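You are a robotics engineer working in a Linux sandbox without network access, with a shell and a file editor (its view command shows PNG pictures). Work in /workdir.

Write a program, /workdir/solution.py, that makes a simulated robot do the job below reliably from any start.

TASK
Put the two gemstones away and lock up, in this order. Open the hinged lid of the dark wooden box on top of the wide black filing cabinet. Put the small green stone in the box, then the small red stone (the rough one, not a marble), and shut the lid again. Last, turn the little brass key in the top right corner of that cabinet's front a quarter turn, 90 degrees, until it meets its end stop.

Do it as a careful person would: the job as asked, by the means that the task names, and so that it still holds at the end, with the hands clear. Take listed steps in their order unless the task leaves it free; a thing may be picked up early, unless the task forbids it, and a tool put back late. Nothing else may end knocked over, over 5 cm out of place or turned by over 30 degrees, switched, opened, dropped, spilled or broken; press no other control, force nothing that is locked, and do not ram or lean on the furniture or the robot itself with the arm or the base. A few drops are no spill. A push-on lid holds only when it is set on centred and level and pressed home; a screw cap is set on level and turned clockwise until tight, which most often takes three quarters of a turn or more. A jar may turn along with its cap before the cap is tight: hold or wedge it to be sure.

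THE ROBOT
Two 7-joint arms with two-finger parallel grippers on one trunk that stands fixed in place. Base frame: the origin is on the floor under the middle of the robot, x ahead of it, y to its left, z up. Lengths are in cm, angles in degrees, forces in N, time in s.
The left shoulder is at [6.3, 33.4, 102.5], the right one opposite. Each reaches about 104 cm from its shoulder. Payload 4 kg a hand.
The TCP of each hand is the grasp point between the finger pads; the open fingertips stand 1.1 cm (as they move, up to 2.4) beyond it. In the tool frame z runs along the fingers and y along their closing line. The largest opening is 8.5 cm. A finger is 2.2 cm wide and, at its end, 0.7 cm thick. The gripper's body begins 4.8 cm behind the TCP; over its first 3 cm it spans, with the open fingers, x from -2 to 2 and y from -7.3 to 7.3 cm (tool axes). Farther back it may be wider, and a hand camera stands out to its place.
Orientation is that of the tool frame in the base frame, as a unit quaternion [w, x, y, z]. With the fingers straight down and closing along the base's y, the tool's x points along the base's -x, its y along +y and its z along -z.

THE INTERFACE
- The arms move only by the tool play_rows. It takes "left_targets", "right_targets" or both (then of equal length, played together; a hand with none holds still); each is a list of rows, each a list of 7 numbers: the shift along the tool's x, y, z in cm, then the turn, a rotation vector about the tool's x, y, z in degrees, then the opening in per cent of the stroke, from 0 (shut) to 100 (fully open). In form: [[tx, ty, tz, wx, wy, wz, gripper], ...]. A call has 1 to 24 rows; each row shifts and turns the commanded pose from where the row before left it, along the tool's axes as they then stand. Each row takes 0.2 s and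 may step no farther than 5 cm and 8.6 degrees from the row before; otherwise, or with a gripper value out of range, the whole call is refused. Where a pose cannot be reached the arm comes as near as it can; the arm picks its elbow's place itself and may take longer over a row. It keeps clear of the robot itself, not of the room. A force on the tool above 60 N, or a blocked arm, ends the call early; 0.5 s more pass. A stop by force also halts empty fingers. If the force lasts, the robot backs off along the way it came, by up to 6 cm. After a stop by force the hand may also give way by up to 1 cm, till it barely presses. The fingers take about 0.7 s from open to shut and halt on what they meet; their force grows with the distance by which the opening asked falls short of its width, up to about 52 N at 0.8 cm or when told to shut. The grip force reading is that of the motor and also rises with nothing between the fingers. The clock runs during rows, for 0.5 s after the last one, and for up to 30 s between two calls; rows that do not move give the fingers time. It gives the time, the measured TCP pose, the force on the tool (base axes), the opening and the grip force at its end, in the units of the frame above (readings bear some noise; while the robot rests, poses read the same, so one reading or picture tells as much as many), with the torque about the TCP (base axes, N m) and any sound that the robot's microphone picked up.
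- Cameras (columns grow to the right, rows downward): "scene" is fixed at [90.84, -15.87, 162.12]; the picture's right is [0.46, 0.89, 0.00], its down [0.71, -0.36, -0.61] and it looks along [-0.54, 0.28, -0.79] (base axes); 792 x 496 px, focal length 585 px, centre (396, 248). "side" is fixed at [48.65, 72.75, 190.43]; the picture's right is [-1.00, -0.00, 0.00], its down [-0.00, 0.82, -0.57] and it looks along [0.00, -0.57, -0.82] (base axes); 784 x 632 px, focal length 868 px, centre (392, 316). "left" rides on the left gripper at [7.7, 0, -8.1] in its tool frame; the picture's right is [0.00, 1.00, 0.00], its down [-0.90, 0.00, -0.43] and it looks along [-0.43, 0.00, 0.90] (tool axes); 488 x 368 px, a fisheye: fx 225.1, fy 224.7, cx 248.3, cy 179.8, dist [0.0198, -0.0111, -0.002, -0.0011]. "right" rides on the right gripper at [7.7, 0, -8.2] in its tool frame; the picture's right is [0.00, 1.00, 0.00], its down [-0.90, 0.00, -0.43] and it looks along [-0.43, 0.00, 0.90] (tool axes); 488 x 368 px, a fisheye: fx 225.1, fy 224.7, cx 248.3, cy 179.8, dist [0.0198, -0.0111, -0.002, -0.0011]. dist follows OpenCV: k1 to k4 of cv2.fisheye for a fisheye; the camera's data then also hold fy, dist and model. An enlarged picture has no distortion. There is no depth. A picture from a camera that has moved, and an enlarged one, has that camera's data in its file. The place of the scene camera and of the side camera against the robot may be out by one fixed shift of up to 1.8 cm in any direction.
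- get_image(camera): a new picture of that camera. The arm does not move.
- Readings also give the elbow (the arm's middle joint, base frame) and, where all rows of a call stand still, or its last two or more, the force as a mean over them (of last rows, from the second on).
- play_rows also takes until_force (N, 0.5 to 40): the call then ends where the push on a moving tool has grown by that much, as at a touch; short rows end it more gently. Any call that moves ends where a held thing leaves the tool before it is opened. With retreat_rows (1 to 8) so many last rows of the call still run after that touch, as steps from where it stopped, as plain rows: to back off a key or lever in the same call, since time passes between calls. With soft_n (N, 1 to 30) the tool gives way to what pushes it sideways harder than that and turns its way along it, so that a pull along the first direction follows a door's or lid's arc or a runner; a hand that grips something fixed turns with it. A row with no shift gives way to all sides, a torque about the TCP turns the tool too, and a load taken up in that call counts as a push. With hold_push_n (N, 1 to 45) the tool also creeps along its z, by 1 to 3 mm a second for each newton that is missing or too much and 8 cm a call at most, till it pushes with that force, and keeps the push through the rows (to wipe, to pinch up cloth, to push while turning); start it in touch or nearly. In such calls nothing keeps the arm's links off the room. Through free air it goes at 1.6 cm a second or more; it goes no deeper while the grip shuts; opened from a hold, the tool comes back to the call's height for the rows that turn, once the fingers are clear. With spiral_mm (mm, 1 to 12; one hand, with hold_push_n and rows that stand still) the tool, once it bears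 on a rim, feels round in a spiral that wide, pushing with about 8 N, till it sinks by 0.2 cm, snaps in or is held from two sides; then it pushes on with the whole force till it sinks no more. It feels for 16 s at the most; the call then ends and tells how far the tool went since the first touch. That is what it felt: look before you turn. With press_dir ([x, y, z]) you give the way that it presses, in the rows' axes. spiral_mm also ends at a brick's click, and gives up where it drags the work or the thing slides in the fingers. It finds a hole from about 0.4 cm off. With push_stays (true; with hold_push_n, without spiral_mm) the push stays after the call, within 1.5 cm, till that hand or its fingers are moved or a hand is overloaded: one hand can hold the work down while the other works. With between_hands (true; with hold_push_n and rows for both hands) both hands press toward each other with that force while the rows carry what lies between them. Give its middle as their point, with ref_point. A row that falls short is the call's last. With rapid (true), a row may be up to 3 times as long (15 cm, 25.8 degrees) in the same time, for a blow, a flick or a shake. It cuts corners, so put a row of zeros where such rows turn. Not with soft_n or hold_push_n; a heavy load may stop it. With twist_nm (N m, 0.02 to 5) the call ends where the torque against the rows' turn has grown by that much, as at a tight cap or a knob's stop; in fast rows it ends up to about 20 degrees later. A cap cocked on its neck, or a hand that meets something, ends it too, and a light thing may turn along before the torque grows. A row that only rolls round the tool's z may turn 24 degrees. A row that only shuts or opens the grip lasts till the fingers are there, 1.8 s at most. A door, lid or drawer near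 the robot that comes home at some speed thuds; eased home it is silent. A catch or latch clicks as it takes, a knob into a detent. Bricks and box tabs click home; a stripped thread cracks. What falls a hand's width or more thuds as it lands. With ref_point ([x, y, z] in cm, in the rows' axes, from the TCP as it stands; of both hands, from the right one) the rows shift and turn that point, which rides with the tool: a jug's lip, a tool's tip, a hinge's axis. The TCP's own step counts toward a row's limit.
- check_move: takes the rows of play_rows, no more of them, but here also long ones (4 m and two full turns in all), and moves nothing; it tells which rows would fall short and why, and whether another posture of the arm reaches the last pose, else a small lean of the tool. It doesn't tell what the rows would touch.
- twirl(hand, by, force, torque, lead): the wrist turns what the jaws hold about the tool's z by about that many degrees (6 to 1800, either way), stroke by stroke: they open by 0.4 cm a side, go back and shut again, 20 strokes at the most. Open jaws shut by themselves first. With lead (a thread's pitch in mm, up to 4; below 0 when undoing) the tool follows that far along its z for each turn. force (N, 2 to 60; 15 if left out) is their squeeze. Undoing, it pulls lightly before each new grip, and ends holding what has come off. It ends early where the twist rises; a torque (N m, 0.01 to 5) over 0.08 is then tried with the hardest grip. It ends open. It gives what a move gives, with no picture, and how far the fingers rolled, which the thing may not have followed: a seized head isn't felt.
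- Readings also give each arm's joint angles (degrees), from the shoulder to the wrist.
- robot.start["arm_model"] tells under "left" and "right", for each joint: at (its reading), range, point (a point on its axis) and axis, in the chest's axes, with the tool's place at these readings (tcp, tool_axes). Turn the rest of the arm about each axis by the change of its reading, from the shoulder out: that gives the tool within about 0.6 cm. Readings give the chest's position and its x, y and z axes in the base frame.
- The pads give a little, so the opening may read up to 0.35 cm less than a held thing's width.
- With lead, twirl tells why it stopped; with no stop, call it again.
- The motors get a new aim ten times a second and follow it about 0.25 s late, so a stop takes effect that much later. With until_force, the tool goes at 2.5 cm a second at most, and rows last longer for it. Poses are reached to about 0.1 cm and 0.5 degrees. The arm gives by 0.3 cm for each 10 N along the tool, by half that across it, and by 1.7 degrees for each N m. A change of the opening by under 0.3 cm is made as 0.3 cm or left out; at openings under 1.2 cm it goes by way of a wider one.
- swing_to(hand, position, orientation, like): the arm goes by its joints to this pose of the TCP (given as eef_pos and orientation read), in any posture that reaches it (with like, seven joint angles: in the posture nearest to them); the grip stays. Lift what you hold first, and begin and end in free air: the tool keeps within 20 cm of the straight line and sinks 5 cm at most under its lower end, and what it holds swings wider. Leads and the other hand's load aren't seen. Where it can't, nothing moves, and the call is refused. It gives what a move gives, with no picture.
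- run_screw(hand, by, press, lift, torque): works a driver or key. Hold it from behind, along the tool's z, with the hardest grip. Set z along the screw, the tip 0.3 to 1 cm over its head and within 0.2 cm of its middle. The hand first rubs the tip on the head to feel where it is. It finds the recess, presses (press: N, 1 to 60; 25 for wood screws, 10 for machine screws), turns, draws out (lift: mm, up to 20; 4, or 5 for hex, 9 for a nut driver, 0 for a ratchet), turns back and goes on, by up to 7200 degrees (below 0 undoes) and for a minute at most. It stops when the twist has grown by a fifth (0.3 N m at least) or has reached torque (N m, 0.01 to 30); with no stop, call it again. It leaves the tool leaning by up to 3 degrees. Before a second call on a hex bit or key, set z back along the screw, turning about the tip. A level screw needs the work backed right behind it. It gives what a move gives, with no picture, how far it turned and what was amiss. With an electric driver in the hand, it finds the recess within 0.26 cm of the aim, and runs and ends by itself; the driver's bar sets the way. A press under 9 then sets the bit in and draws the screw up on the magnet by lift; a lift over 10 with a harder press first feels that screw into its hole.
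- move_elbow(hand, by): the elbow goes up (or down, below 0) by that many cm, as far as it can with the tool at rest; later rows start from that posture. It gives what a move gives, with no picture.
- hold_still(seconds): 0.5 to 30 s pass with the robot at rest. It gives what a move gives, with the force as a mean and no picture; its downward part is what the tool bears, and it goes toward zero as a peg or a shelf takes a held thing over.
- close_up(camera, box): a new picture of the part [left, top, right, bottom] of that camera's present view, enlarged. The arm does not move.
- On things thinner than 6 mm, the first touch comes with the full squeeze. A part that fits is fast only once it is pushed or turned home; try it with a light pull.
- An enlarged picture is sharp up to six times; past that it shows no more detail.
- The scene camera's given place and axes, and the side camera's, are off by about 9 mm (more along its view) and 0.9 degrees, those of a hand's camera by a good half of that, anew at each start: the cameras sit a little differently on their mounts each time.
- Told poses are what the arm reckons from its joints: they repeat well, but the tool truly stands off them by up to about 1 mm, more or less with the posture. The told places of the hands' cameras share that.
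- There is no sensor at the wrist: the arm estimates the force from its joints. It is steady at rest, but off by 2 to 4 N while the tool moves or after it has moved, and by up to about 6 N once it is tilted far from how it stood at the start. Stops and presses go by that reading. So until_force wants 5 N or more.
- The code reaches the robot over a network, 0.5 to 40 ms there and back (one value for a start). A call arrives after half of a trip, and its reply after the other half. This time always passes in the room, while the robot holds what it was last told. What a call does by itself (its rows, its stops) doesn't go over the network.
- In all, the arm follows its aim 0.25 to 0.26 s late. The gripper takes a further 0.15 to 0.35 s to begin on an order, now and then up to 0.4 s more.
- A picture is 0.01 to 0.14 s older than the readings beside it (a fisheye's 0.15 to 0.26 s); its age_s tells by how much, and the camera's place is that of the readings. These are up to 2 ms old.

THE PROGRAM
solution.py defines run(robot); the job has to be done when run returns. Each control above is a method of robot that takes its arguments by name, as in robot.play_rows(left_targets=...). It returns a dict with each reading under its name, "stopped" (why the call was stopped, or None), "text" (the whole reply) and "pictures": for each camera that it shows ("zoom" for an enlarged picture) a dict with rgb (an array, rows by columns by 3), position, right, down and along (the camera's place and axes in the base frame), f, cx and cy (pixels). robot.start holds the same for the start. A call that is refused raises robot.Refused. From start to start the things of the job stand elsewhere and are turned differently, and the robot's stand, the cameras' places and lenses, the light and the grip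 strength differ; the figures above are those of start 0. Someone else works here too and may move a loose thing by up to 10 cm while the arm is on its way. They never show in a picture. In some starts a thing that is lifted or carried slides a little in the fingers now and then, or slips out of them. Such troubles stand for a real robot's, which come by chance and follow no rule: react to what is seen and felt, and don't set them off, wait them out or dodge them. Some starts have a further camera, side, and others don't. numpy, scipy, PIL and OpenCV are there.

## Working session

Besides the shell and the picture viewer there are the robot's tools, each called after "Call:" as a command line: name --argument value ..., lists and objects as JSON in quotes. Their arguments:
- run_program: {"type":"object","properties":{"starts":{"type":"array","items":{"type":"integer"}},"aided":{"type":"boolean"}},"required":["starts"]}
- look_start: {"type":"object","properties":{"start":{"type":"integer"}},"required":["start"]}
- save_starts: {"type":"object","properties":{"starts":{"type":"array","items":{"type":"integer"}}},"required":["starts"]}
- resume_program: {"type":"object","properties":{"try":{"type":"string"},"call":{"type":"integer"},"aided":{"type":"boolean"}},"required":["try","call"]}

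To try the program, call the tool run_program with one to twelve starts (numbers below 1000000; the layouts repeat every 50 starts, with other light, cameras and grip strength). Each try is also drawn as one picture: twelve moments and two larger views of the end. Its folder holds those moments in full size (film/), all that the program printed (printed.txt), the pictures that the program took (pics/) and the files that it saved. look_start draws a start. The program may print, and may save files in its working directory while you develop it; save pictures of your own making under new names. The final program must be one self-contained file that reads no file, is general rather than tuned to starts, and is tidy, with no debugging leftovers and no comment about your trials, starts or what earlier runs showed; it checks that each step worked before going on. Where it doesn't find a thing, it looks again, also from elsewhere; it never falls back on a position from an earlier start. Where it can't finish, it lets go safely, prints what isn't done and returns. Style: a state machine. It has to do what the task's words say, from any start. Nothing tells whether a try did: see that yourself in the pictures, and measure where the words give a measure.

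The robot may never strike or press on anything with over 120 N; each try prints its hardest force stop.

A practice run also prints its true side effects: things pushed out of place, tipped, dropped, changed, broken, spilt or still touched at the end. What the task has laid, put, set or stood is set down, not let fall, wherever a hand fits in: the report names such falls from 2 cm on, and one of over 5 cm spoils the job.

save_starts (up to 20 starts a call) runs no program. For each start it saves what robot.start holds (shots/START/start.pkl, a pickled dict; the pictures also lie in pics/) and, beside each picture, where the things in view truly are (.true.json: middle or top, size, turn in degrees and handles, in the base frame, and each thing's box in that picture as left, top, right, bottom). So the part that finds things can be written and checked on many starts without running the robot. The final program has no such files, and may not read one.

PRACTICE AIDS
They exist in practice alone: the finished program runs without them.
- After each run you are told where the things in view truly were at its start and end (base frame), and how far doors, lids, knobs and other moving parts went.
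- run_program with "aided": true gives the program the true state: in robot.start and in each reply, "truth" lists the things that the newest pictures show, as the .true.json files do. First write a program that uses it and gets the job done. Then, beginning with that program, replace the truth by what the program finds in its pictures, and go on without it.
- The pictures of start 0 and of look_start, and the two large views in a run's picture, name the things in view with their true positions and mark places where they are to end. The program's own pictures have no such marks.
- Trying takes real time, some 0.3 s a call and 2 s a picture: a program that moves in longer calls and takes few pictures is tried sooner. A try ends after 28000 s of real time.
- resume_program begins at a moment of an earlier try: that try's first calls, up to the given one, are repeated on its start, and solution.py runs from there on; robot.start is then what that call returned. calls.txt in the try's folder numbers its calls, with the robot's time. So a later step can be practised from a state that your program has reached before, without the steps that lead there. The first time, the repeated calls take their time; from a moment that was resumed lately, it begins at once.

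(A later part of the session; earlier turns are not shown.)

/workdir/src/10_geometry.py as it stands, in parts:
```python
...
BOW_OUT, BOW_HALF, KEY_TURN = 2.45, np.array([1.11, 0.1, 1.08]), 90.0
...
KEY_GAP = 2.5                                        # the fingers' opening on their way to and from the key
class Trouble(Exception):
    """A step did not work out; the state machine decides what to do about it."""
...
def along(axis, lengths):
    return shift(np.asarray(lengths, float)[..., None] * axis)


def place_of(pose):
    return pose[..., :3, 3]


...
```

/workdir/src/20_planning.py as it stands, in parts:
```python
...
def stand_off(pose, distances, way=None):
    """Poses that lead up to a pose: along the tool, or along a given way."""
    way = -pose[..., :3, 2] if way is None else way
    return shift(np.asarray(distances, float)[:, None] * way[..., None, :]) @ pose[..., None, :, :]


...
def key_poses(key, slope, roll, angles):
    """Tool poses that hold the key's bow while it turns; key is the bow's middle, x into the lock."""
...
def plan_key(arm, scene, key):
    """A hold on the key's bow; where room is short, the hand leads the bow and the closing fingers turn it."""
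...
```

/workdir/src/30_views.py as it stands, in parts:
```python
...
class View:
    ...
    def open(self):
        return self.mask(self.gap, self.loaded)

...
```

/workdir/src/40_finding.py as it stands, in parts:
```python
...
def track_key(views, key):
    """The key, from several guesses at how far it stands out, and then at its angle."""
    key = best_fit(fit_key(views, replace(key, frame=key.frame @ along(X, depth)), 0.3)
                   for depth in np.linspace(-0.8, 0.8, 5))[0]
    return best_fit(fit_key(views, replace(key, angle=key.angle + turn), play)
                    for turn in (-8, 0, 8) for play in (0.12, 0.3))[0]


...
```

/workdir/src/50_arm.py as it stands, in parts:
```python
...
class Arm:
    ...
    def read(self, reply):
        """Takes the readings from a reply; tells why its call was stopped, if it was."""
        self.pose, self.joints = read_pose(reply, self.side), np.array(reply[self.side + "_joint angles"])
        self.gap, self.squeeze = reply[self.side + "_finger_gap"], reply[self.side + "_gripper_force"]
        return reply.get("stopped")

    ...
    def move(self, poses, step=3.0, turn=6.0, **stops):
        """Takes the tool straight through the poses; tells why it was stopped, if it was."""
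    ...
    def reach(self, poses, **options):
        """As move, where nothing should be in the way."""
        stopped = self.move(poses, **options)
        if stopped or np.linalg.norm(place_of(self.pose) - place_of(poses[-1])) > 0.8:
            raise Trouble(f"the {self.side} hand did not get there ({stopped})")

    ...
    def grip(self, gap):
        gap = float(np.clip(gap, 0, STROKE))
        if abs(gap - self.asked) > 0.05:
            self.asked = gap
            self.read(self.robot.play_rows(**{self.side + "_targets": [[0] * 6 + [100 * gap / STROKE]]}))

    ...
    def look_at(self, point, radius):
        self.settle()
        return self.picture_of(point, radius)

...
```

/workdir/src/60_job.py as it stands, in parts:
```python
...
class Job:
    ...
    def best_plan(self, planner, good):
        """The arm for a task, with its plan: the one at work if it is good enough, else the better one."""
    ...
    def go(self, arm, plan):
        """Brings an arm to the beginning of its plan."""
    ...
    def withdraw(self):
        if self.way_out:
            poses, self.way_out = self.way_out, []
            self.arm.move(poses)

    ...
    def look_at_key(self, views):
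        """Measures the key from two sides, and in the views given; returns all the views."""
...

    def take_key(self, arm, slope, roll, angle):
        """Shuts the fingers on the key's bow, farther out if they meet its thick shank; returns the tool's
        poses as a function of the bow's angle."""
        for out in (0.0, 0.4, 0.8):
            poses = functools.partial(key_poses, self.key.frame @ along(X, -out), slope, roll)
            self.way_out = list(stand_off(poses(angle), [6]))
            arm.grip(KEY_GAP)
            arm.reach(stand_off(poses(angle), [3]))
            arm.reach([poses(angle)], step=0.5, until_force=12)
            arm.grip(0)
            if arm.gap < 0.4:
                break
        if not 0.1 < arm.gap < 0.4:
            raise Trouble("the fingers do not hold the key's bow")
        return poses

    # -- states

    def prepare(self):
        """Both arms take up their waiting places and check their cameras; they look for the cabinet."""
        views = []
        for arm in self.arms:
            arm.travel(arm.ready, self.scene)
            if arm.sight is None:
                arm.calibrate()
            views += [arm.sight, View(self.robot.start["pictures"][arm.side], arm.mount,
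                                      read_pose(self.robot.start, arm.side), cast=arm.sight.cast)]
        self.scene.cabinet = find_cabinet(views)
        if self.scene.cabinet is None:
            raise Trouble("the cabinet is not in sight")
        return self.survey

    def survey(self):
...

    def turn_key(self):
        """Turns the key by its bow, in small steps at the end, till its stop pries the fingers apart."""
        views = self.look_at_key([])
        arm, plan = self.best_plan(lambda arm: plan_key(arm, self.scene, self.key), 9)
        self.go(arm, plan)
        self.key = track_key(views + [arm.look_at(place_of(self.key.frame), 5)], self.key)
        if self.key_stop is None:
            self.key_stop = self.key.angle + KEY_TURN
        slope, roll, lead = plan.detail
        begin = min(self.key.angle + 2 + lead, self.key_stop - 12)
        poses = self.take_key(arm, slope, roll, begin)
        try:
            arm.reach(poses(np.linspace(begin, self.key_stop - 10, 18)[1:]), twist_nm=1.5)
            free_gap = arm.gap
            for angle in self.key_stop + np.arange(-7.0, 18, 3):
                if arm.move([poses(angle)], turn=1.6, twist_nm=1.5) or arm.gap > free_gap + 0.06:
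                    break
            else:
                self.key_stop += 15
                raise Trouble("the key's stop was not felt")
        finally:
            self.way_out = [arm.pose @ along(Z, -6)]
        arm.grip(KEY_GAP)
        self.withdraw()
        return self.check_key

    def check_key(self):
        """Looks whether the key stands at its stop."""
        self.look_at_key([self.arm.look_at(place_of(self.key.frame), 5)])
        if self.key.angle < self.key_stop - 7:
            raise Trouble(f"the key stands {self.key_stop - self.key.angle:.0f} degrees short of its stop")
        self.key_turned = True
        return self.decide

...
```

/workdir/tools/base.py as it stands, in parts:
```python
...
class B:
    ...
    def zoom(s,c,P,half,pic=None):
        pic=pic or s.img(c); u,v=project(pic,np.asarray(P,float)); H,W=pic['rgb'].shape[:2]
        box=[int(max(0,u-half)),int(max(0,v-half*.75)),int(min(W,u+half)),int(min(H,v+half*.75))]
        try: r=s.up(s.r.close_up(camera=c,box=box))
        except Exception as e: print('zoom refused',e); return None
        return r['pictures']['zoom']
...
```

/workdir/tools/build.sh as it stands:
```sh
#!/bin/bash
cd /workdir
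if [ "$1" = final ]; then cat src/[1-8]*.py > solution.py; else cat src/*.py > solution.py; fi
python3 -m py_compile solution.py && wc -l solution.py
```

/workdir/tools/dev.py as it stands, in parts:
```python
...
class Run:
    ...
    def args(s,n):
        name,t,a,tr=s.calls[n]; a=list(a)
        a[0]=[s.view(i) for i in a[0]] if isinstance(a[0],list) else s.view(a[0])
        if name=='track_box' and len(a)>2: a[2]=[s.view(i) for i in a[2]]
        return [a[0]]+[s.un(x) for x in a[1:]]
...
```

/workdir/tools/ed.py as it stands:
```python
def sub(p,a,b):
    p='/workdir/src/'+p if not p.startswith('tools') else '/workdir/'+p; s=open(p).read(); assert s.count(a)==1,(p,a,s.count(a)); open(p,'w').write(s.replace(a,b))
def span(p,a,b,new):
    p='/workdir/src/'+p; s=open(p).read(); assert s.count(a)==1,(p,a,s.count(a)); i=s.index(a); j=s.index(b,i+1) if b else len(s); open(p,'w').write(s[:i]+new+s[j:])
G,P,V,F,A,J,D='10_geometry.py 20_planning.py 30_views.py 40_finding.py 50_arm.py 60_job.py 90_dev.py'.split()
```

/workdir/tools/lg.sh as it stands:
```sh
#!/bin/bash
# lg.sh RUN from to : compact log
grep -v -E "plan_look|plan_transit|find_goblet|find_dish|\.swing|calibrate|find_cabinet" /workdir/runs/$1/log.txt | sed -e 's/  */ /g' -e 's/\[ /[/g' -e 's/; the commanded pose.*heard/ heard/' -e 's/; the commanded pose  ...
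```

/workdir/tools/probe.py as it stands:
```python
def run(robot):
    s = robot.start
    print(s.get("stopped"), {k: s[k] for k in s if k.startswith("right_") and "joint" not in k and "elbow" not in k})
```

Call:
resume_program --try "026_start1007" --call 167

```text
start 1007: the program ran to its end; ended at 282 s after 0 calls; force stops 1, the hardest at 60 N; side effects: none; picture: runs/027_start1007/film.png
truly, at the start (base frame, cm): keepsake box lid middle [81.2, -16.1, 82.8], turned to -0.0 degrees (shut 0.0, open 100.0); malachite stone middle [58.7, -9.9, 72.9], turned -30.0 degrees; keepsake box middle [81.2, -16.1, 77.0], turned -26.0 degrees; jasper stone middle [56.3, -3.8, 72.9], turned 113.0 degrees; filing cabinet key middle [48.9, -18.5, 70.1], turned to -0.0 degrees (shut 0.0, open 90.0)
truly, at the end (base frame, cm): keepsake box lid middle [81.3, -15.7, 82.8], turned to -0.0 degrees (shut 0.0, open 100.0); malachite stone middle [84.6, -14.1, 73.8], turned 21.0 degrees; keepsake box middle [81.3, -15.6, 77.0], turned -26.0 degrees; jasper stone middle [83.5, -17.9, 73.6], turned -65.0 degrees; filing cabinet key middle [48.9, -18.5, 70.1], turned to 90.0 degrees (shut 0.0, open 90.0); wide filing cabinet upper drawer middle [68.9, 0.5, 49.6], slid to 0.0 (shut 0.0, open 49.6); marble middle [55.9, 19.0, 73.2], turned 0.0 degrees; small dish middle [56.5, 20.0, 72.9], turned 0.0 degrees; marble middle [57.7, 20.0, 73.2], turned 0.0 degrees; marble middle [55.9, 21.0, 73.2], turned 0.0 degrees; clay goblet middle [84.0, 2.0, 80.6], turned 0.0 degrees
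truly, parts that move: keepsake box lid turns from 0 (shut) to 100 (open) degrees: -0 at the start, -0 to 94.7 on the way, -0 at the end; filing cabinet key turns from 0 (shut) to 90 (open) degrees: -0 at the start, -0 to 90 on the way, 90 at the end; wide filing cabinet upper drawer slides from 0 (shut) to 496 (open) mm: 0 at the start, 0 to 0 on the way, 0 at the end
stopped in row 1 (right hand): the force on the tool passed its limit at 60 N (the readings are from after the stop); the commanded pose is now the measured one {'right_eef_pos': [48.28, -19.33, 70.09], 'right_orientation': [0.743, -0.669, -0.001, 0.0], 'right_contact_force': [0.7, 1.1, -2.1], 'right_mean force': [-16.5, -44.92, -9.56], 'right_wrist_torque': [0.3, -0.12, -0.03], 'right_finger_gap': 2.2, 'right_gripper_force': 1.4}
```

Call:
resume_program --try "026_start1007" --call 168

```text
start 1007: the program ran to its end; ended at 283 s after 0 calls; force stops 1, the hardest at 60 N; side effects: none; picture: runs/028_start1007/film.png
truly, at the start (base frame, cm): keepsake box lid middle [81.2, -16.1, 82.8], turned to -0.0 degrees (shut 0.0, open 100.0); malachite stone middle [58.7, -9.9, 72.9], turned -30.0 degrees; keepsake box middle [81.2, -16.1, 77.0], turned -26.0 degrees; jasper stone middle [56.3, -3.8, 72.9], turned 113.0 degrees; filing cabinet key middle [48.9, -18.5, 70.1], turned to -0.0 degrees (shut 0.0, open 90.0)
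truly, at the end (base frame, cm): keepsake box lid middle [81.3, -15.7, 82.8], turned to -0.0 degrees (shut 0.0, open 100.0); keepsake box middle [81.3, -15.6, 77.0], turned -26.0 degrees; filing cabinet key middle [48.9, -18.5, 70.1], turned to 90.0 degrees (shut 0.0, open 90.0); wide filing cabinet upper drawer middle [68.9, 0.5, 49.6], slid to 0.0 (shut 0.0, open 49.6)
truly, parts that move: keepsake box lid turns from 0 (shut) to 100 (open) degrees: -0 at the start, -0 to -0 on the way, -0 at the end; filing cabinet key turns from 0 (shut) to 90 (open) degrees: -0 at the start, -0 to 90 on the way, 90 at the end; wide filing cabinet upper drawer slides from 0 (shut) to 496 (open) mm: 0 at the start, 0 to 0 on the way, 0 at the end
None {'right_eef_pos': [48.31, -26.14, 69.4], 'right_orientation': [0.737, -0.676, 0.004, 0.0], 'right_contact_force': [0.9, 0.3, -1.5], 'right_wrist_torque': [0.19, -0.02, 0.12], 'right_finger_gap': 2.52, 'right_gripper_force': 0.1}
```

```bash
cd /workdir; cp solution.py tools/probe.py; tools/build.sh final
```

```text
2206 solution.py
```

```bash
cd /workdir; cat > solution.py <<'E'
def show(tag, s):
    print(tag, (s.get("stopped") or "")[:20], *[s.get("right_" + k) for k in ("eef_pos", "contact_force", "mean force", "wrist_torque", "finger_gap", "gripper_force")])
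def run(robot):
    show("start", robot.start); print(robot.start["right_orientation"])
    robot.close_up(camera="right", box=[188, 160, 308, 280])
    for g in (8, 15, 22, 29.3):
        show(g, robot.play_rows(right_targets=[[0] * 6 + [g]]))
        robot.hold_still(seconds=0.5)
        robot.close_up(camera="right", box=[188, 160, 308, 280])
E
```

```text
(no output)
```

Call:
resume_program --try "026_start1007" --call 166

```text
start 1007: the program ran to its end; ended at 289 s after 13 calls; force stops 1, the hardest at 60 N; side effects: none; picture: runs/029_start1007/film.png
truly, at the start (base frame, cm): keepsake box lid middle [81.2, -16.1, 82.8], turned to -0.0 degrees (shut 0.0, open 100.0); malachite stone middle [58.7, -9.9, 72.9], turned -30.0 degrees; keepsake box middle [81.2, -16.1, 77.0], turned -26.0 degrees; jasper stone middle [56.3, -3.8, 72.9], turned 113.0 degrees; filing cabinet key middle [48.9, -18.5, 70.1], turned to -0.0 degrees (shut 0.0, open 90.0)
truly, at the end (base frame, cm): keepsake box lid middle [81.3, -15.7, 82.8], turned to -0.0 degrees (shut 0.0, open 100.0); malachite stone middle [84.6, -14.1, 73.8], turned 21.0 degrees; keepsake box middle [81.3, -15.6, 77.0], turned -26.0 degrees; jasper stone middle [83.5, -17.9, 73.6], turned -65.0 degrees; filing cabinet key middle [48.9, -18.5, 70.1], turned to 90.0 degrees (shut 0.0, open 90.0); wide filing cabinet upper drawer middle [68.9, 0.5, 49.6], slid to 0.0 (shut 0.0, open 49.6); marble middle [55.9, 19.0, 73.2], turned 0.0 degrees; small dish middle [56.5, 20.0, 72.9], turned 0.0 degrees; marble middle [57.7, 20.0, 73.2], turned 0.0 degrees; marble middle [55.9, 21.0, 73.2], turned 0.0 degrees; clay goblet middle [84.0, 2.0, 80.6], turned 0.0 degrees
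truly, parts that move: keepsake box lid turns from 0 (shut) to 100 (open) degrees: -0 at the start, -0 to 94.7 on the way, -0 at the end; filing cabinet key turns from 0 (shut) to 90 (open) degrees: -0 at the start, -0 to 90 on the way, 90 at the end; wide filing cabinet upper drawer slides from 0 (shut) to 496 (open) mm: 0 at the start, 0 to 0 on the way, 0 at the end
start  [48.27, -20.02, 69.86] [-17.7, -45.8, -3.9] None [-0.9, 0.31, 0.19] 0.35 41.8
[0.738, -0.675, 0.004, -0.002]
8 stopped in row 1 (ri [48.35, -19.57, 69.92] [2.5, 0.8, -3.5] [-16.68, -45.42, -9.88] [0.11, -0.09, 0.18] 0.72 0.3
15  [48.35, -19.66, 69.97] [2.4, -0.2, -1.7] [2.12, 0.02, -2.41] [0.14, -0.1, 0.23] 1.25 0.1
22  [48.34, -19.65, 69.95] [2.5, -0.4, -1.3] [2.42, -0.34, -1.41] [0.08, -0.1, 0.25] 1.83 0.0
29.3  [48.34, -19.65, 69.95] [2.4, -0.2, -1.5] [2.42, -0.36, -1.43] [0.11, -0.1, 0.23] 2.55 0.1
```

```bash
cd /workdir; tools/build.sh final; d=$(ls -d runs/029*); ls $d/pics | grep png | tail -8; python3 - <<'E'
import cv2,numpy as np,glob
fs=sorted(glob.glob('/workdir/runs/029*/pics/*zoom.png'))[-5:]
ims=[cv2.resize((255*(cv2.imread(f)/255.)**0.55).astype(np.uint8),(380,380)) for f in fs]
cv2.imwrite('/workdir/view/k.jpg',np.hstack(ims))
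E
```

```text
2206 solution.py
199_zoom.png
202_zoom.png
206_zoom.png
209_zoom.png
212_zoom.png
```

View /workdir/view/k.jpg

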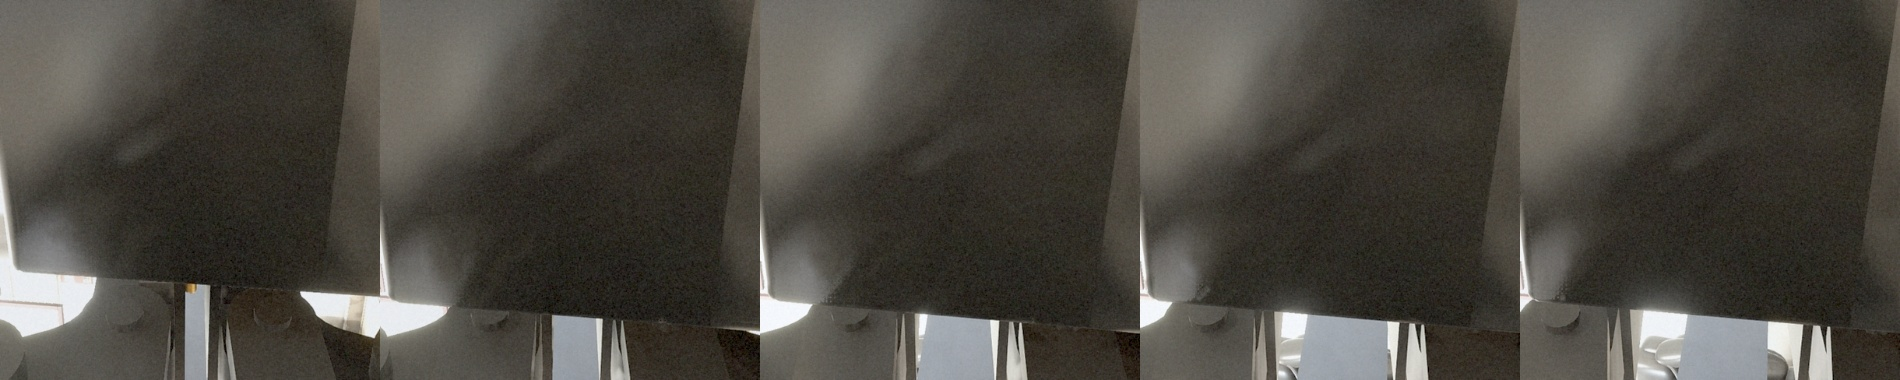

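```bash
cd /workdir; python3 - <<'E'
import glob,re,numpy as np
for f in sorted(glob.glob('runs/02[235]_start*/log.txt')):
    L=open(f).read(); L=L[L.index('TURN_KEY'):]
    F=[np.linalg.norm(eval(m)) for m in re.findall(r'\.rows . \d+ g0 F (\[[^]]*\])',L)]
    print(f.split('/')[1],np.round(F).astype(int))
E
```

```text
022_start57 [ 4  5 10 14 20 21 27]
022_start66 [ 4  6  6  9 11 14 16]
022_start67 [ 3  5  8 10 13 15]
022_start68 [ 3  5 10  9 11 12 16]
022_start69 [1 3 3 6 6 8 7]
022_start70 [3 3 5 4 6 8 9]
022_start71 [ 3  2  6  8 13 15 21]
022_start73 [ 3  6 11 14 17 21]
022_start74 [ 5  8 11 14 19 21 25]
022_start75 [ 2  3  3  6  7 10 11 12]
023_start105 [3 7 6 7 7 8 9]
023_start77 [ 1  5  7  7  9 10 13]
023_start78 [ 3  6 11 13 18 23 27]
023_start79 [ 2  8 12 17 16 20 23]
023_start80 [ 1  5  6  9 13 18 24]
023_start81 [ 3  5  6 10 10 11 11]
023_start82 [ 3  7 12 18 25 32]
023_start83 [ 3  4  7 11 15 18]
023_start85 [ 2  6  8 10 13 16 20]
023_start86 [ 1  1  7  9 13 16 21]
023_start88 [ 2  8 14 18 23 30 36]
023_start89 [ 2  7 11 14 16 21 24]
025_start40 [ 5  3  2  3  4  6 10]
025_start47 [ 3  4  4  7  8  7 10]
025_start49 [ 3  4  4  5  6  8 10]
025_start97 [ 2  5  5  5  8 10 14 17]
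```

```bash
cd /workdir; python3 - <<'E'
exec(open('/workdir/tools/ed.py').read())
span(J,'    def take_key(self','    # -- states','''    def take_key(self, arm, slope, roll, angle):
        """Shuts the fingers on the key's bow, farther out if they meet its thick shank."""
        for out in (0.0, 0.4, 0.8):
            pose = key_poses(self.key.frame @ along(X, -out), slope, roll, angle)
            self.way_out = list(stand_off(pose, [6]))
            arm.grip(KEY_GAP)
            arm.reach(stand_off(pose, [3]))
            arm.reach([pose], step=0.5, until_force=12)
            arm.grip(0)
            if arm.gap < 0.4:
                break
        if not 0.1 < arm.gap < 0.4:
            raise Trouble("the fingers do not hold the key's bow")

    def twist_key(self, arm, slope, roll, free_turn):
        """Turns the held key by free_turn, then on in small steps till its stop pries the fingers apart.

        Each move counts from where the hand is, so that it builds up no push against the lock.
        """
        def turned(angles):
            poses = key_poses(self.key.frame, slope, roll, np.array([0.0, *angles]))
            return arm.pose @ np.linalg.inv(poses[0]) @ poses[1:]

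        arm.reach(turned(np.linspace(0, free_turn, 18)[1:]), twist_nm=1.5)
        free_gap = arm.gap
        for _ in range(9):
            if arm.move(turned([1.5, 3.0]), twist_nm=1.5) or arm.gap > free_gap + 0.06:
                return
        self.key_stop += 15
        raise Trouble("the key's stop was not felt")

''')
span(J,'    def turn_key(self):','    def check_key(self):','''    def turn_key(self):
        """Takes the key by its bow and turns it to its stop."""
        views = self.look_at_key([])
        arm, plan = self.best_plan(lambda arm: plan_key(arm, self.scene, self.key), 9)
        self.go(arm, plan)
        self.key = track_key(views + [arm.look_at(place_of(self.key.frame), 5)], self.key)
        if self.key_stop is None:
            self.key_stop = self.key.angle + KEY_TURN
        slope, roll, lead = plan.detail
        begin = min(self.key.angle + 2 + lead, self.key_stop - 12)
        self.take_key(arm, slope, roll, begin)
        try:
            self.twist_key(arm, slope, roll, self.key_stop - 10 - begin)
        finally:
            self.way_out = [arm.pose @ along(Z, -6)]
        arm.grip(KEY_GAP)
        self.withdraw()
        return self.check_key

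''')
E
tools/build.sh; awk 'length>120' src/[1-6]*.py | wc -l
```

```text
2310 solution.py
0
```

Call:
run_program --starts '[1007,1001,88,82,75,1006]' --aided true

```text
start 1007: the program ran to its end; ended at 299 s after 182 calls; force stops 0; side effects: none; picture: runs/030_start1007/film.png
truly, at the start (base frame, cm): keepsake box lid middle [81.2, -16.1, 82.8], turned to -0.0 degrees (shut 0.0, open 100.0); malachite stone middle [58.7, -9.9, 72.9], turned -30.0 degrees; keepsake box middle [81.2, -16.1, 77.0], turned -26.0 degrees; jasper stone middle [56.3, -3.8, 72.9], turned 113.0 degrees; filing cabinet key middle [48.9, -18.5, 70.1], turned to -0.0 degrees (shut 0.0, open 90.0)
truly, at the end (base frame, cm): keepsake box lid middle [81.2, -16.1, 82.8], turned to -0.0 degrees (shut 0.0, open 100.0); malachite stone middle [83.4, -15.4, 73.7], turned -177.0 degrees; keepsake box middle [81.2, -16.1, 77.0], turned -26.0 degrees; jasper stone middle [87.2, -14.0, 73.8], turned 17.0 degrees; filing cabinet key middle [48.9, -18.5, 70.1], turned to 90.0 degrees (shut 0.0, open 90.0)
truly, parts that move: keepsake box lid turns from 0 (shut) to 100 (open) degrees: -0 at the start, -0 to 96.1 on the way, -0 at the end; filing cabinet key turns from 0 (shut) to 90 (open) degrees: -0 at the start, -0 to 90 on the way, 90 at the end; wide filing cabinet upper drawer slides from 0 (shut) to 496 (open) mm: 0 at the start, 0 to 0 on the way, 0 at the end; fan speed dial turns from 0 (shut) to 120 (open) degrees: -0 at the start, -0 to -0 on the way, -0 at the end; fan light switch turns from 0 (shut) to 50 (open) degrees: 50 at the start, 50 to 50 on the way, 50 at the end; downlight switch turns from 0 (shut) to 50 (open) degrees: 50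 at the start, 50 to 50 on the way, 50 at the end
Done.

start 1001: the program ran to its end; ended at 351 s after 219 calls; force stops 0; side effects: none; picture: runs/030_start1001/film.png
truly, at the start (base frame, cm): keepsake box lid middle [80.4, -10.3, 82.8], turned to -0.0 degrees (shut 0.0, open 100.0); malachite stone middle [63.7, 5.2, 72.9], turned 6.0 degrees; keepsake box middle [80.4, -10.3, 77.0], turned -161.0 degrees; jasper stone middle [69.0, 17.4, 72.9], turned -118.0 degrees; filing cabinet key middle [48.9, -13.5, 70.1], turned to -0.0 degrees (shut 0.0, open 90.0); marble middle [55.9, 24.0, 73.2], turned 0.0 degrees; marble middle [55.9, 26.0, 73.2], turned 0.0 degrees; marble middle [57.7, 25.0, 73.2], turned 0.0 degrees; small dish middle [56.5, 25.0, 72.9], turned 0.0 degrees
truly, at the end (base frame, cm): keepsake box lid middle [80.4, -10.3, 82.8], turned to -0.0 degrees (shut 0.0, open 100.0); malachite stone middle [83.3, -11.6, 73.8], turned -41.0 degrees; keepsake box middle [80.4, -10.3, 77.0], turned -161.0 degrees; jasper stone middle [81.7, -7.5, 73.7], turned -113.0 degrees; filing cabinet key middle [48.9, -13.5, 70.1], turned to 90.0 degrees (shut 0.0, open 90.0)
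truly, parts that move: keepsake box lid turns from 0 (shut) to 100 (open) degrees: -0 at the start, -0 to 95.8 on the way, -0 at the end; filing cabinet key turns from 0 (shut) to 90 (open) degrees: -0 at the start, -0 to 90 on the way, 90 at the end; wide filing cabinet upper drawer slides from 0 (shut) to 496 (open) mm: 0 at the start, 0 to 0 on the way, 0 at the end; fan speed dial turns from 0 (shut) to 120 (open) degrees: -0 at the start, -0 to -0 on the way, -0 at the end; narrow filing cabinet top drawer slides from 0 (shut) to 368 (open) mm: 0 at the start, 0 to 0 on the way, 0 at the end
check_key: the key stands 10 degrees short of its stop
Done.

start 88: the program ran to its end; ended at 280 s after 179 calls; force stops 0; side effects: none; picture: runs/030_start88/film.png
truly, at the start (base frame, cm): keepsake box lid middle [79.3, -15.6, 82.8], turned to -0.0 degrees (shut 0.0, open 100.0); malachite stone middle [62.4, -9.3, 72.9], turned 112.0 degrees; keepsake box middle [79.3, -15.6, 77.0], turned -150.0 degrees; jasper stone middle [63.9, 6.7, 72.9], turned -44.0 degrees; filing cabinet key middle [53.9, -18.5, 70.1], turned to -0.0 degrees (shut 0.0, open 90.0); marble middle [60.9, 19.0, 73.2], turned 0.0 degrees; marble middle [60.9, 21.0, 73.2], turned 0.0 degrees; marble middle [62.7, 20.0, 73.2], turned 0.0 degrees; small dish middle [61.5, 20.0, 72.9], turned 0.0 degrees
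truly, at the end (base frame, cm): keepsake box lid middle [79.3, -15.6, 82.8], turned to -0.0 degrees (shut 0.0, open 100.0); malachite stone middle [82.4, -16.6, 73.8], turned -30.0 degrees; keepsake box middle [79.3, -15.6, 77.0], turned -150.0 degrees; jasper stone middle [80.5, -12.6, 73.7], turned 81.0 degrees; filing cabinet key middle [53.9, -18.5, 70.1], turned to 90.0 degrees (shut 0.0, open 90.0)
truly, parts that move: keepsake box lid turns from 0 (shut) to 100 (open) degrees: -0 at the start, -0 to 95.8 on the way, -0 at the end; filing cabinet key turns from 0 (shut) to 90 (open) degrees: -0 at the start, -0 to 90 on the way, 90 at the end; wide filing cabinet upper drawer slides from 0 (shut) to 496 (open) mm: 0 at the start, 0 to 0 on the way, 0 at the end
Done.

start 82: the program ran to its end; ended at 306 s after 187 calls; force stops 0; side effects: none; picture: runs/030_start82/film.png
truly, at the start (base frame, cm): keepsake box lid middle [69.2, -15.5, 82.8], turned to -0.0 degrees (shut 0.0, open 100.0); malachite stone middle [54.5, -6.4, 72.9], turned 83.0 degrees; keepsake box middle [69.2, -15.5, 77.0], turned -27.0 degrees; jasper stone middle [89.1, 15.2, 72.9], turned 69.0 degrees; filing cabinet key middle [48.9, -18.5, 70.1], turned to -0.0 degrees (shut 0.0, open 90.0); marble middle [55.9, 19.0, 73.2], turned 0.0 degrees; marble middle [55.9, 21.0, 73.2], turned 0.0 degrees; marble middle [57.7, 20.0, 73.2], turned 0.0 degrees; small dish middle [56.5, 20.0, 72.9], turned 0.0 degrees
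truly, at the end (base frame, cm): keepsake box lid middle [69.6, -14.2, 82.8], turned to -0.0 degrees (shut 0.0, open 100.0); malachite stone middle [73.1, -12.9, 73.8], turned -170.0 degrees; keepsake box middle [69.7, -14.2, 77.0], turned -27.0 degrees; jasper stone middle [72.9, -16.6, 73.6], turned -86.0 degrees; filing cabinet key middle [48.9, -18.5, 70.1], turned to 90.0 degrees (shut 0.0, open 90.0)
truly, parts that move: keepsake box lid turns from 0 (shut) to 100 (open) degrees: -0 at the start, -0 to 93.6 on the way, -0 at the end; filing cabinet key turns from 0 (shut) to 90 (open) degrees: -0 at the start, -0 to 90 on the way, 90 at the end; wide filing cabinet upper drawer slides from 0 (shut) to 496 (open) mm: 0 at the start, 0 to 0 on the way, 0 at the end; narrow filing cabinet top drawer slides from 0 (shut) to 368 (open) mm: 0 at the start, 0 to 0 on the way, 0 at the end
Done.

start 75: the program ran to its end; ended at 425 s after 274 calls; force stops 0; side effects: none; picture: runs/030_start75/film.png
truly, at the start (base frame, cm): keepsake box lid middle [83.6, -10.3, 82.8], turned to -0.0 degrees (shut 0.0, open 100.0); malachite stone middle [67.1, 13.6, 72.9], turned 36.0 degrees; keepsake box middle [83.6, -10.3, 77.0], turned -74.0 degrees; jasper stone middle [82.3, 13.6, 72.9], turned -42.0 degrees; filing cabinet key middle [58.9, -13.5, 70.1], turned to -0.0 degrees (shut 0.0, open 90.0)
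truly, at the end (base frame, cm): keepsake box lid middle [83.7, -10.3, 82.8], turned to -0.0 degrees (shut 0.0, open 100.0); malachite stone middle [88.7, -10.0, 73.6], turned 131.0 degrees; keepsake box middle [83.8, -10.2, 77.0], turned -74.0 degrees; jasper stone middle [85.3, -8.4, 73.7], turned 132.0 degrees; filing cabinet key middle [58.9, -13.5, 70.1], turned to 90.0 degrees (shut 0.0, open 90.0)
truly, parts that move: keepsake box lid turns from 0 (shut) to 100 (open) degrees: -0 at the start, -0 to 91.6 on the way, -0 at the end; filing cabinet key turns from 0 (shut) to 90 (open) degrees: -0 at the start, -0 to 90 on the way, 90 at the end; wide filing cabinet upper drawer slides from 0 (shut) to 496 (open) mm: 0 at the start, 0 to 0 on the way, 0 at the end; narrow filing cabinet top drawer slides from 0 (shut) to 368 (open) mm: 0 at the start, 0 to 0 on the way, 0 at the end
stow_stone: the right arm was stopped on its way (stopped (right hand): the held thing left the tool; the commanded pose is now the measured one)
pick_stone: the green stone is not where it was
pick_stone: the green stone is not where it was
stow_stone: the right arm was stopped on its way (stopped (right hand): the held thing left the tool; the commanded pose is now the measured one)
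Done.

start 1006: the program ran to its end; ended at 434 s after 257 calls; force stops 0; side effects: none; picture: runs/030_start1006/film.png
truly, at the start (base frame, cm): keepsake box lid middle [66.4, 1.0, 82.8], turned to -0.0 degrees (shut 0.0, open 100.0); malachite stone middle [52.4, 3.1, 72.9], turned 118.0 degrees; keepsake box middle [66.4, 1.0, 77.0], turned 83.0 degrees; jasper stone middle [63.9, 16.4, 72.9], turned 151.0 degrees; filing cabinet key middle [48.9, -8.5, 70.1], turned to -0.0 degrees (shut 0.0, open 90.0); marble middle [55.9, 29.0, 73.2], turned 0.0 degrees; marble middle [55.9, 31.0, 73.2], turned 0.0 degrees; marble middle [57.7, 30.0, 73.2], turned 0.0 degrees; small dish middle [56.5, 30.0, 72.9], turned 0.0 degrees
truly, at the end (base frame, cm): keepsake box lid middle [66.7, 1.0, 82.8], turned to -0.0 degrees (shut 0.0, open 100.0); malachite stone middle [65.7, 4.5, 73.8], turned 114.0 degrees; keepsake box middle [66.6, 1.0, 77.0], turned 83.0 degrees; jasper stone middle [68.1, 0.4, 73.8], turned 25.0 degrees; filing cabinet key middle [48.9, -8.5, 70.1], turned to 90.0 degrees (shut 0.0, open 90.0); marble middle [55.9, 31.0, 73.2], turned 0.0 degrees; marble middle [55.9, 29.0, 73.2], turned 0.0 degrees
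truly, parts that move: keepsake box lid turns from 0 (shut) to 100 (open) degrees: -0 at the start, -0 to 98.4 on the way, -0 at the end; filing cabinet key turns from 0 (shut) to 90 (open) degrees: -0 at the start, -0 to 90 on the way, 90 at the end; wide filing cabinet upper drawer slides from 0 (shut) to 496 (open) mm: 0 at the start, 0 to 0 on the way, 0 at the end
pick_stone: the stone is not in the fingers
inspect: the right arm was stopped on its way (stopped (right hand): the held thing left the tool; the commanded pose is now the measured one)
check_key: the key stands 62 degrees short of its stop
Done.
```

```bash
cd /workdir; tools/build.sh final; python3 - <<'E'
import glob,re,numpy as np
for f in sorted(glob.glob('runs/030_start*/log.txt')):
    A=open(f).read(); L=A[A.index('TURN_KEY'):]
    M=re.findall(r'\.rows . \d+ g0 F (\[[^]]*\]) T \[[^]]*\] gap ([\d.]+)',L)
    print(f.split('/')[1],[(round(float(np.linalg.norm(eval(m)))),float(g)) for m,g in M],re.findall(r'_key \[\d+\] Key\[[^]]*\] (\S+) err\[[^]]*\] now (\S+)',L),'max F in run',round(max(np.linalg.norm(eval(m)) for m in re.findall(r' F (\[[^]]*\])',A))))
E
```

```text
2214 solution.py
030_start1001 [(2, 0.22), (4, 0.22), (4, 0.22), (4, 0.22), (4, 0.3), (3, 0.22), (6, 0.22), (8, 0.22), (8, 0.22), (7, 0.3)] [] max F in run 8
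030_start1006 [(1, 0.24), (4, 0.24), (4, 0.24), (4, 0.24), (3, 0.24), (4, 0.24), (5, 0.32), (2, 0.24), (1, 0.24), (2, 0.24), (2, 0.24), (2, 0.24), (2, 0.24), (4, 0.36)] [] max F in run 5
030_start1007 [(5, 0.23), (5, 0.23), (4, 0.23), (4, 0.23), (4, 0.29), (4, 0.41)] [] max F in run 5
030_start75 [(2, 0.23), (5, 0.23), (3, 0.23), (5, 0.23), (4, 0.23), (4, 0.27), (4, 0.34)] [] max F in run 7
030_start82 [(2, 0.23), (7, 0.23), (7, 0.23), (6, 0.23), (7, 0.23), (7, 0.27), (8, 0.34)] [] max F in run 8
030_start88 [(3, 0.24), (9, 0.24), (10, 0.24), (8, 0.24), (9, 0.24), (9, 0.24), (10, 0.32)] [] max F in run 10
```

```bash
cd /workdir; for s in 1001 1006; do grep -E "_key |TROUBLE" runs/030_start$s/log.txt | sed -e 's/  */ /g' -e 's/\[ /[/g' | cut -c1-170; echo; done; n=$(tools/lg.sh 030_start1006 1 400 | grep -n "not in the fingers" | head -1 | cut -d: -f1); tools/lg.sh 030_start1006 $((n-13)) $((n+16)) | cut -c1-175; cat tools/keyview.py
```

```text
 226.0 #145 find_key [29] Key[48.53 -13.41 69.99] 5.4 err[0.03 0.09 -0.11] now -0.0 1.0s score [0.66 0.72]
 226.0 #145 plan_key r Plan c3.5 gap2.5 ((85), (0.0), (0)) q[43. 41. 30. 112. -46. 33. 20.] 0.2s 
 236.8 #151 track_key [30] Key[48.56 -13.37 69.97] 4.4 err[0.06 0.13 -0.13] now -0.0 0.8s score [0.62 0.66]
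 269.0 #173 find_key [31] Key[48.53 -13.4 70.11] 84.8 err[0.03 0.1 0.01] now 90.0 1.4s score [0.51 0.53]
 269.0 #173 TROUBLE the key stands 10 degrees short of its stop
 295.7 #188 find_key [33] Key[48.54 -13.38 70.03] 89.5 err[0.04 0.12 -0.07] now 90.0 0.8s score [0.56 0.58]
 295.7 #188 plan_key r Plan c1.8 gap2.5 ((75), (0.0), (0)) q[-31. 67. -12. 121. -86. 49. 106.] 0.2s 
 304.9 #193 track_key [34] Key[48.67 -13.45 70.21] 89.4 err[0.17 0.05 0.11] now 90.0 0.8s score [0.44 0.52]
 340.2 #215 find_key [35] Key[48.5 -13.44 70.1 ] 89.4 err[0. 0.06 -0. ] now 90.0 1.4s score [0.6 0.63]

 166.2 #104 TROUBLE the stone is not in the fingers
 168.3 #106 TROUBLE the right arm was stopped on its way (stopped (right hand): the held thing left the tool; the commanded pose is now the measured one)
 308.0 #185 find_key [40] Key[48.63 -8.25 70.1 ] 1.3 err[0.13 0.25 -0. ] now -0.0 0.8s score [0.69 0.69]
 308.0 #185 plan_key r Plan c3.0 gap2.5 ((75), (0.0), (0)) q[35. 39. -1. 115. 33. 16. -68.] 0.2s 
 316.1 #189 track_key [41] Key[48.55 -8.52 70.29] 1.1 err[0.05 -0.02 0.19] now -0.0 0.7s score [0.54 0.61]
 356.5 #212 find_key [42] Key[49.68 -8.03 69.74] 28.9 err[1.18 0.47 -0.36] now 90.0 1.3s score [0.34 0.34]
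 356.5 #212 TROUBLE the key stands 62 degrees short of its stop
 381.5 #226 find_key [44] Key[48.3 -8.39 70.16] 89.9 err[-0.2 0.11 0.06] now 90.0 0.9s score [0.52 0.55]
 381.5 #226 plan_key r Plan c2.3 gap2.5 ((75), (0.0), (0)) q[-20. 67. -8. 124. -99. 55. 112.] 0.2s 
 394.1 #232 track_key [45] Key[48.74 -8.39 70.12] 89.6 err[0.24 0.11 0.02] now 90.0 0.7s score [0.49 0.49]
 427.2 #254 find_key [46] Key[48.59 -8.42 70.3 ] 94.8 err[0.09 0.08 0.2 ] now 90.0 1.3s score [0.49 0.5 ]

 147.4 #91 find_stone [18] [63.94 16.34 72.92] red true [63.9, 16.4, 72.9] 151.0 0.0s 
 147.4 #91 measure_stone [19] ([64.13 16.38 72.92], 154.00) red true [63.9, 16.4, 72.9] 151.0 0.0s 
 147.4 #91 PICK_STONE
 147.4 #91 plan_pick r Plan c1.0 gap5.5 820 q[52. 74. 8. 20. 12. 82. -77.] red 0.1s 
 147.4 #91 plan_stow r Plan c0.3 gap3.1 0.004168459264798486 q[31. 60. 1. 34. 4. 83. -88.] red 0.5s 
 154.6 #95 .rows r 1 g65 F [0.6, 1.4, -2.4] T [-0.05, -0.06, -0.07] gap 5.52 0.1 
 155.6 #97 find_stone [20] [63.94 16.34 72.92] red true [63.9, 16.4, 72.9] 151.0 0.0s 
 157.7 #98 .rows r 4 g65 F [0.7, 1.3, -0.9] T [-0.21, -0.04, -0.13] gap 5.52 0.2 
 160.4 #99 .rows r 7 g65 F [0.3, -0.9, -2.1] T [0.1, -0.13, 0.18] gap 5.52 0.1 
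 161.5 #101 find_stone [21] [64.18 16.09 72.92] red true [63.9, 16.4, 72.9] 151.0 0.0s 
 162.7 #102 .rows r 1 g48 F [0.2, -0.9, -2.1] T [0.11, -0.14, 0.2] gap 4.12 0.0 
 164.0 #103 .rows r 1 g0 F [0.5, -0.6, -2.1] T [0.07, -0.1, 0.17] gap 3.12 47.7 
 166.2 #104 .rows r 6 g0 F [0.3, 0.5, -1.2] T [-0.08, -0.01, -0.13] gap 0.0 26.6 stopped in row 6 (right hand): the held thing left the tool
 166.2 #104 TROUBLE the stone is not in the fingers
 166.2 #104 RECOVER
 167.3 #105 INSPECT
 168.3 #106 TROUBLE the right arm was stopped on its way (stopped (right hand): the held thing left the tool)
 168.3 #106 RECOVER
 169.3 #107 SURVEY
 178.9 #111 .rows r 1 g100 F [-0.2, 0.3, -2.7] T [-0.04, -0.13, -0.18] gap 8.52 0.0 
 183.4 #116 find_box [24] Box true[66.5 1. -7. 98.4] err[-0.6 -0.1 -1. -1.8] tab[0.08 0.04 0.08] 6.6s score [0.9]
 183.4 #116 find_stone [25] [58.67 11.36 72.92] red true [58.6, 10.7, 72.9] 120.0 0.0s 
 183.4 #116 INSPECT
 193.8 #120 track_box [26] Box true[66.5 1. -7. 98.4] err[-0.4 0.2 0.1 -1.7] tab[0.07 0.13 -0.01] 1.7s score [0.79]
 193.8 #120 find_stowed [27] [65.66 4.75 73.67] green true [65.5, 4.5, 73.8] 114.0 0.0s 
 193.8 #120 find_stowed [28] None red true [58.6, 10.7, 72.9] 120.0 0.0s 
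 193.8 #120 LOCATE_STONE
 201.6 #125 find_stone [29] [58.42 10.86 72.92] red true [58.6, 10.7, 72.9] 120.0 0.0s 
 201.6 #125 measure_stone [30] ([58.69 10.7 72.92], 122.00) red true [58.6, 10.7, 72.9] 120.0 0.0s 
 201.6 #125 PICK_STONE
exec(open('/workdir/tools/dev.py').read())
ims=[]
for d in sys.argv[1:]:
    R=Run(d); n=[i for i,c in enumerate(R.calls) if c[0]=='track_key'][0]; views,key=R.args(n)
    k=R.truth(n)['filing cabinet key']; est=track_key(views,key); true=Key(standing([k['handles'][0][0]+.14,k['handles'][0][1],0],k['handles'][0][2]),1.)
    print(d,place_of(est.frame)-k['handles'][0],est.angle,'fit from truth',place_of(fit_key(views,true,.12)[0].frame)-k['handles'][0],fit_key(views,true,.12)[1],'cab',place_of(R.args(n-1)[1])-[k['pivot'][0]+.6,k['pivot'][1]-4.2,72])
    for v in views:
        im=img(v,.6,2); c=((v.project(place_of(true.frame))+.5)*2).astype(int); r=int(v.scale(place_of(true.frame))*2*3)
        for kk,col in ((est,(0,0,255)),(true,(0,255,0))):
            b=kk.bow(); draw(im,v,carry(b.frame,b.edges(v.eye)),col,2)
        im=np.pad(im,((r,r),(r,r),(0,0)))[c[1]:c[1]+2*r,c[0]:c[0]+2*r]; ims.append(cv2.resize(im,(420,420)))
sheet(ims,'key',3)
```

```bash
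cd /workdir; tools/build.sh final; python3 - <<'E'
import ast,re,collections
s=open('solution.py').read(); t=ast.parse(s)
names=collections.Counter(re.findall(r'[A-Za-z_]\w*',s))
print('unused',[n.name for n in ast.walk(t) if isinstance(n,(ast.FunctionDef,ast.ClassDef)) and names[n.name]<2])
for f in ast.walk(t):
    if isinstance(f,ast.FunctionDef):
        u=({x.id for x in ast.walk(f) if isinstance(x,ast.Name) and isinstance(x.ctx,ast.Store)}|{a.arg for a in f.args.args})-{x.id for x in ast.walk(f) if isinstance(x,ast.Name) and isinstance(x.ctx,ast.Load)}-{'_','self'}
        if u: print(f.name,u)
print('long',sum(len(l)>120 for l in s.split('\n')),'dev',bool(re.search('Spy|pickle|truth',s)))
E
```

```text
2214 solution.py
unused []
long 0 dev False
```

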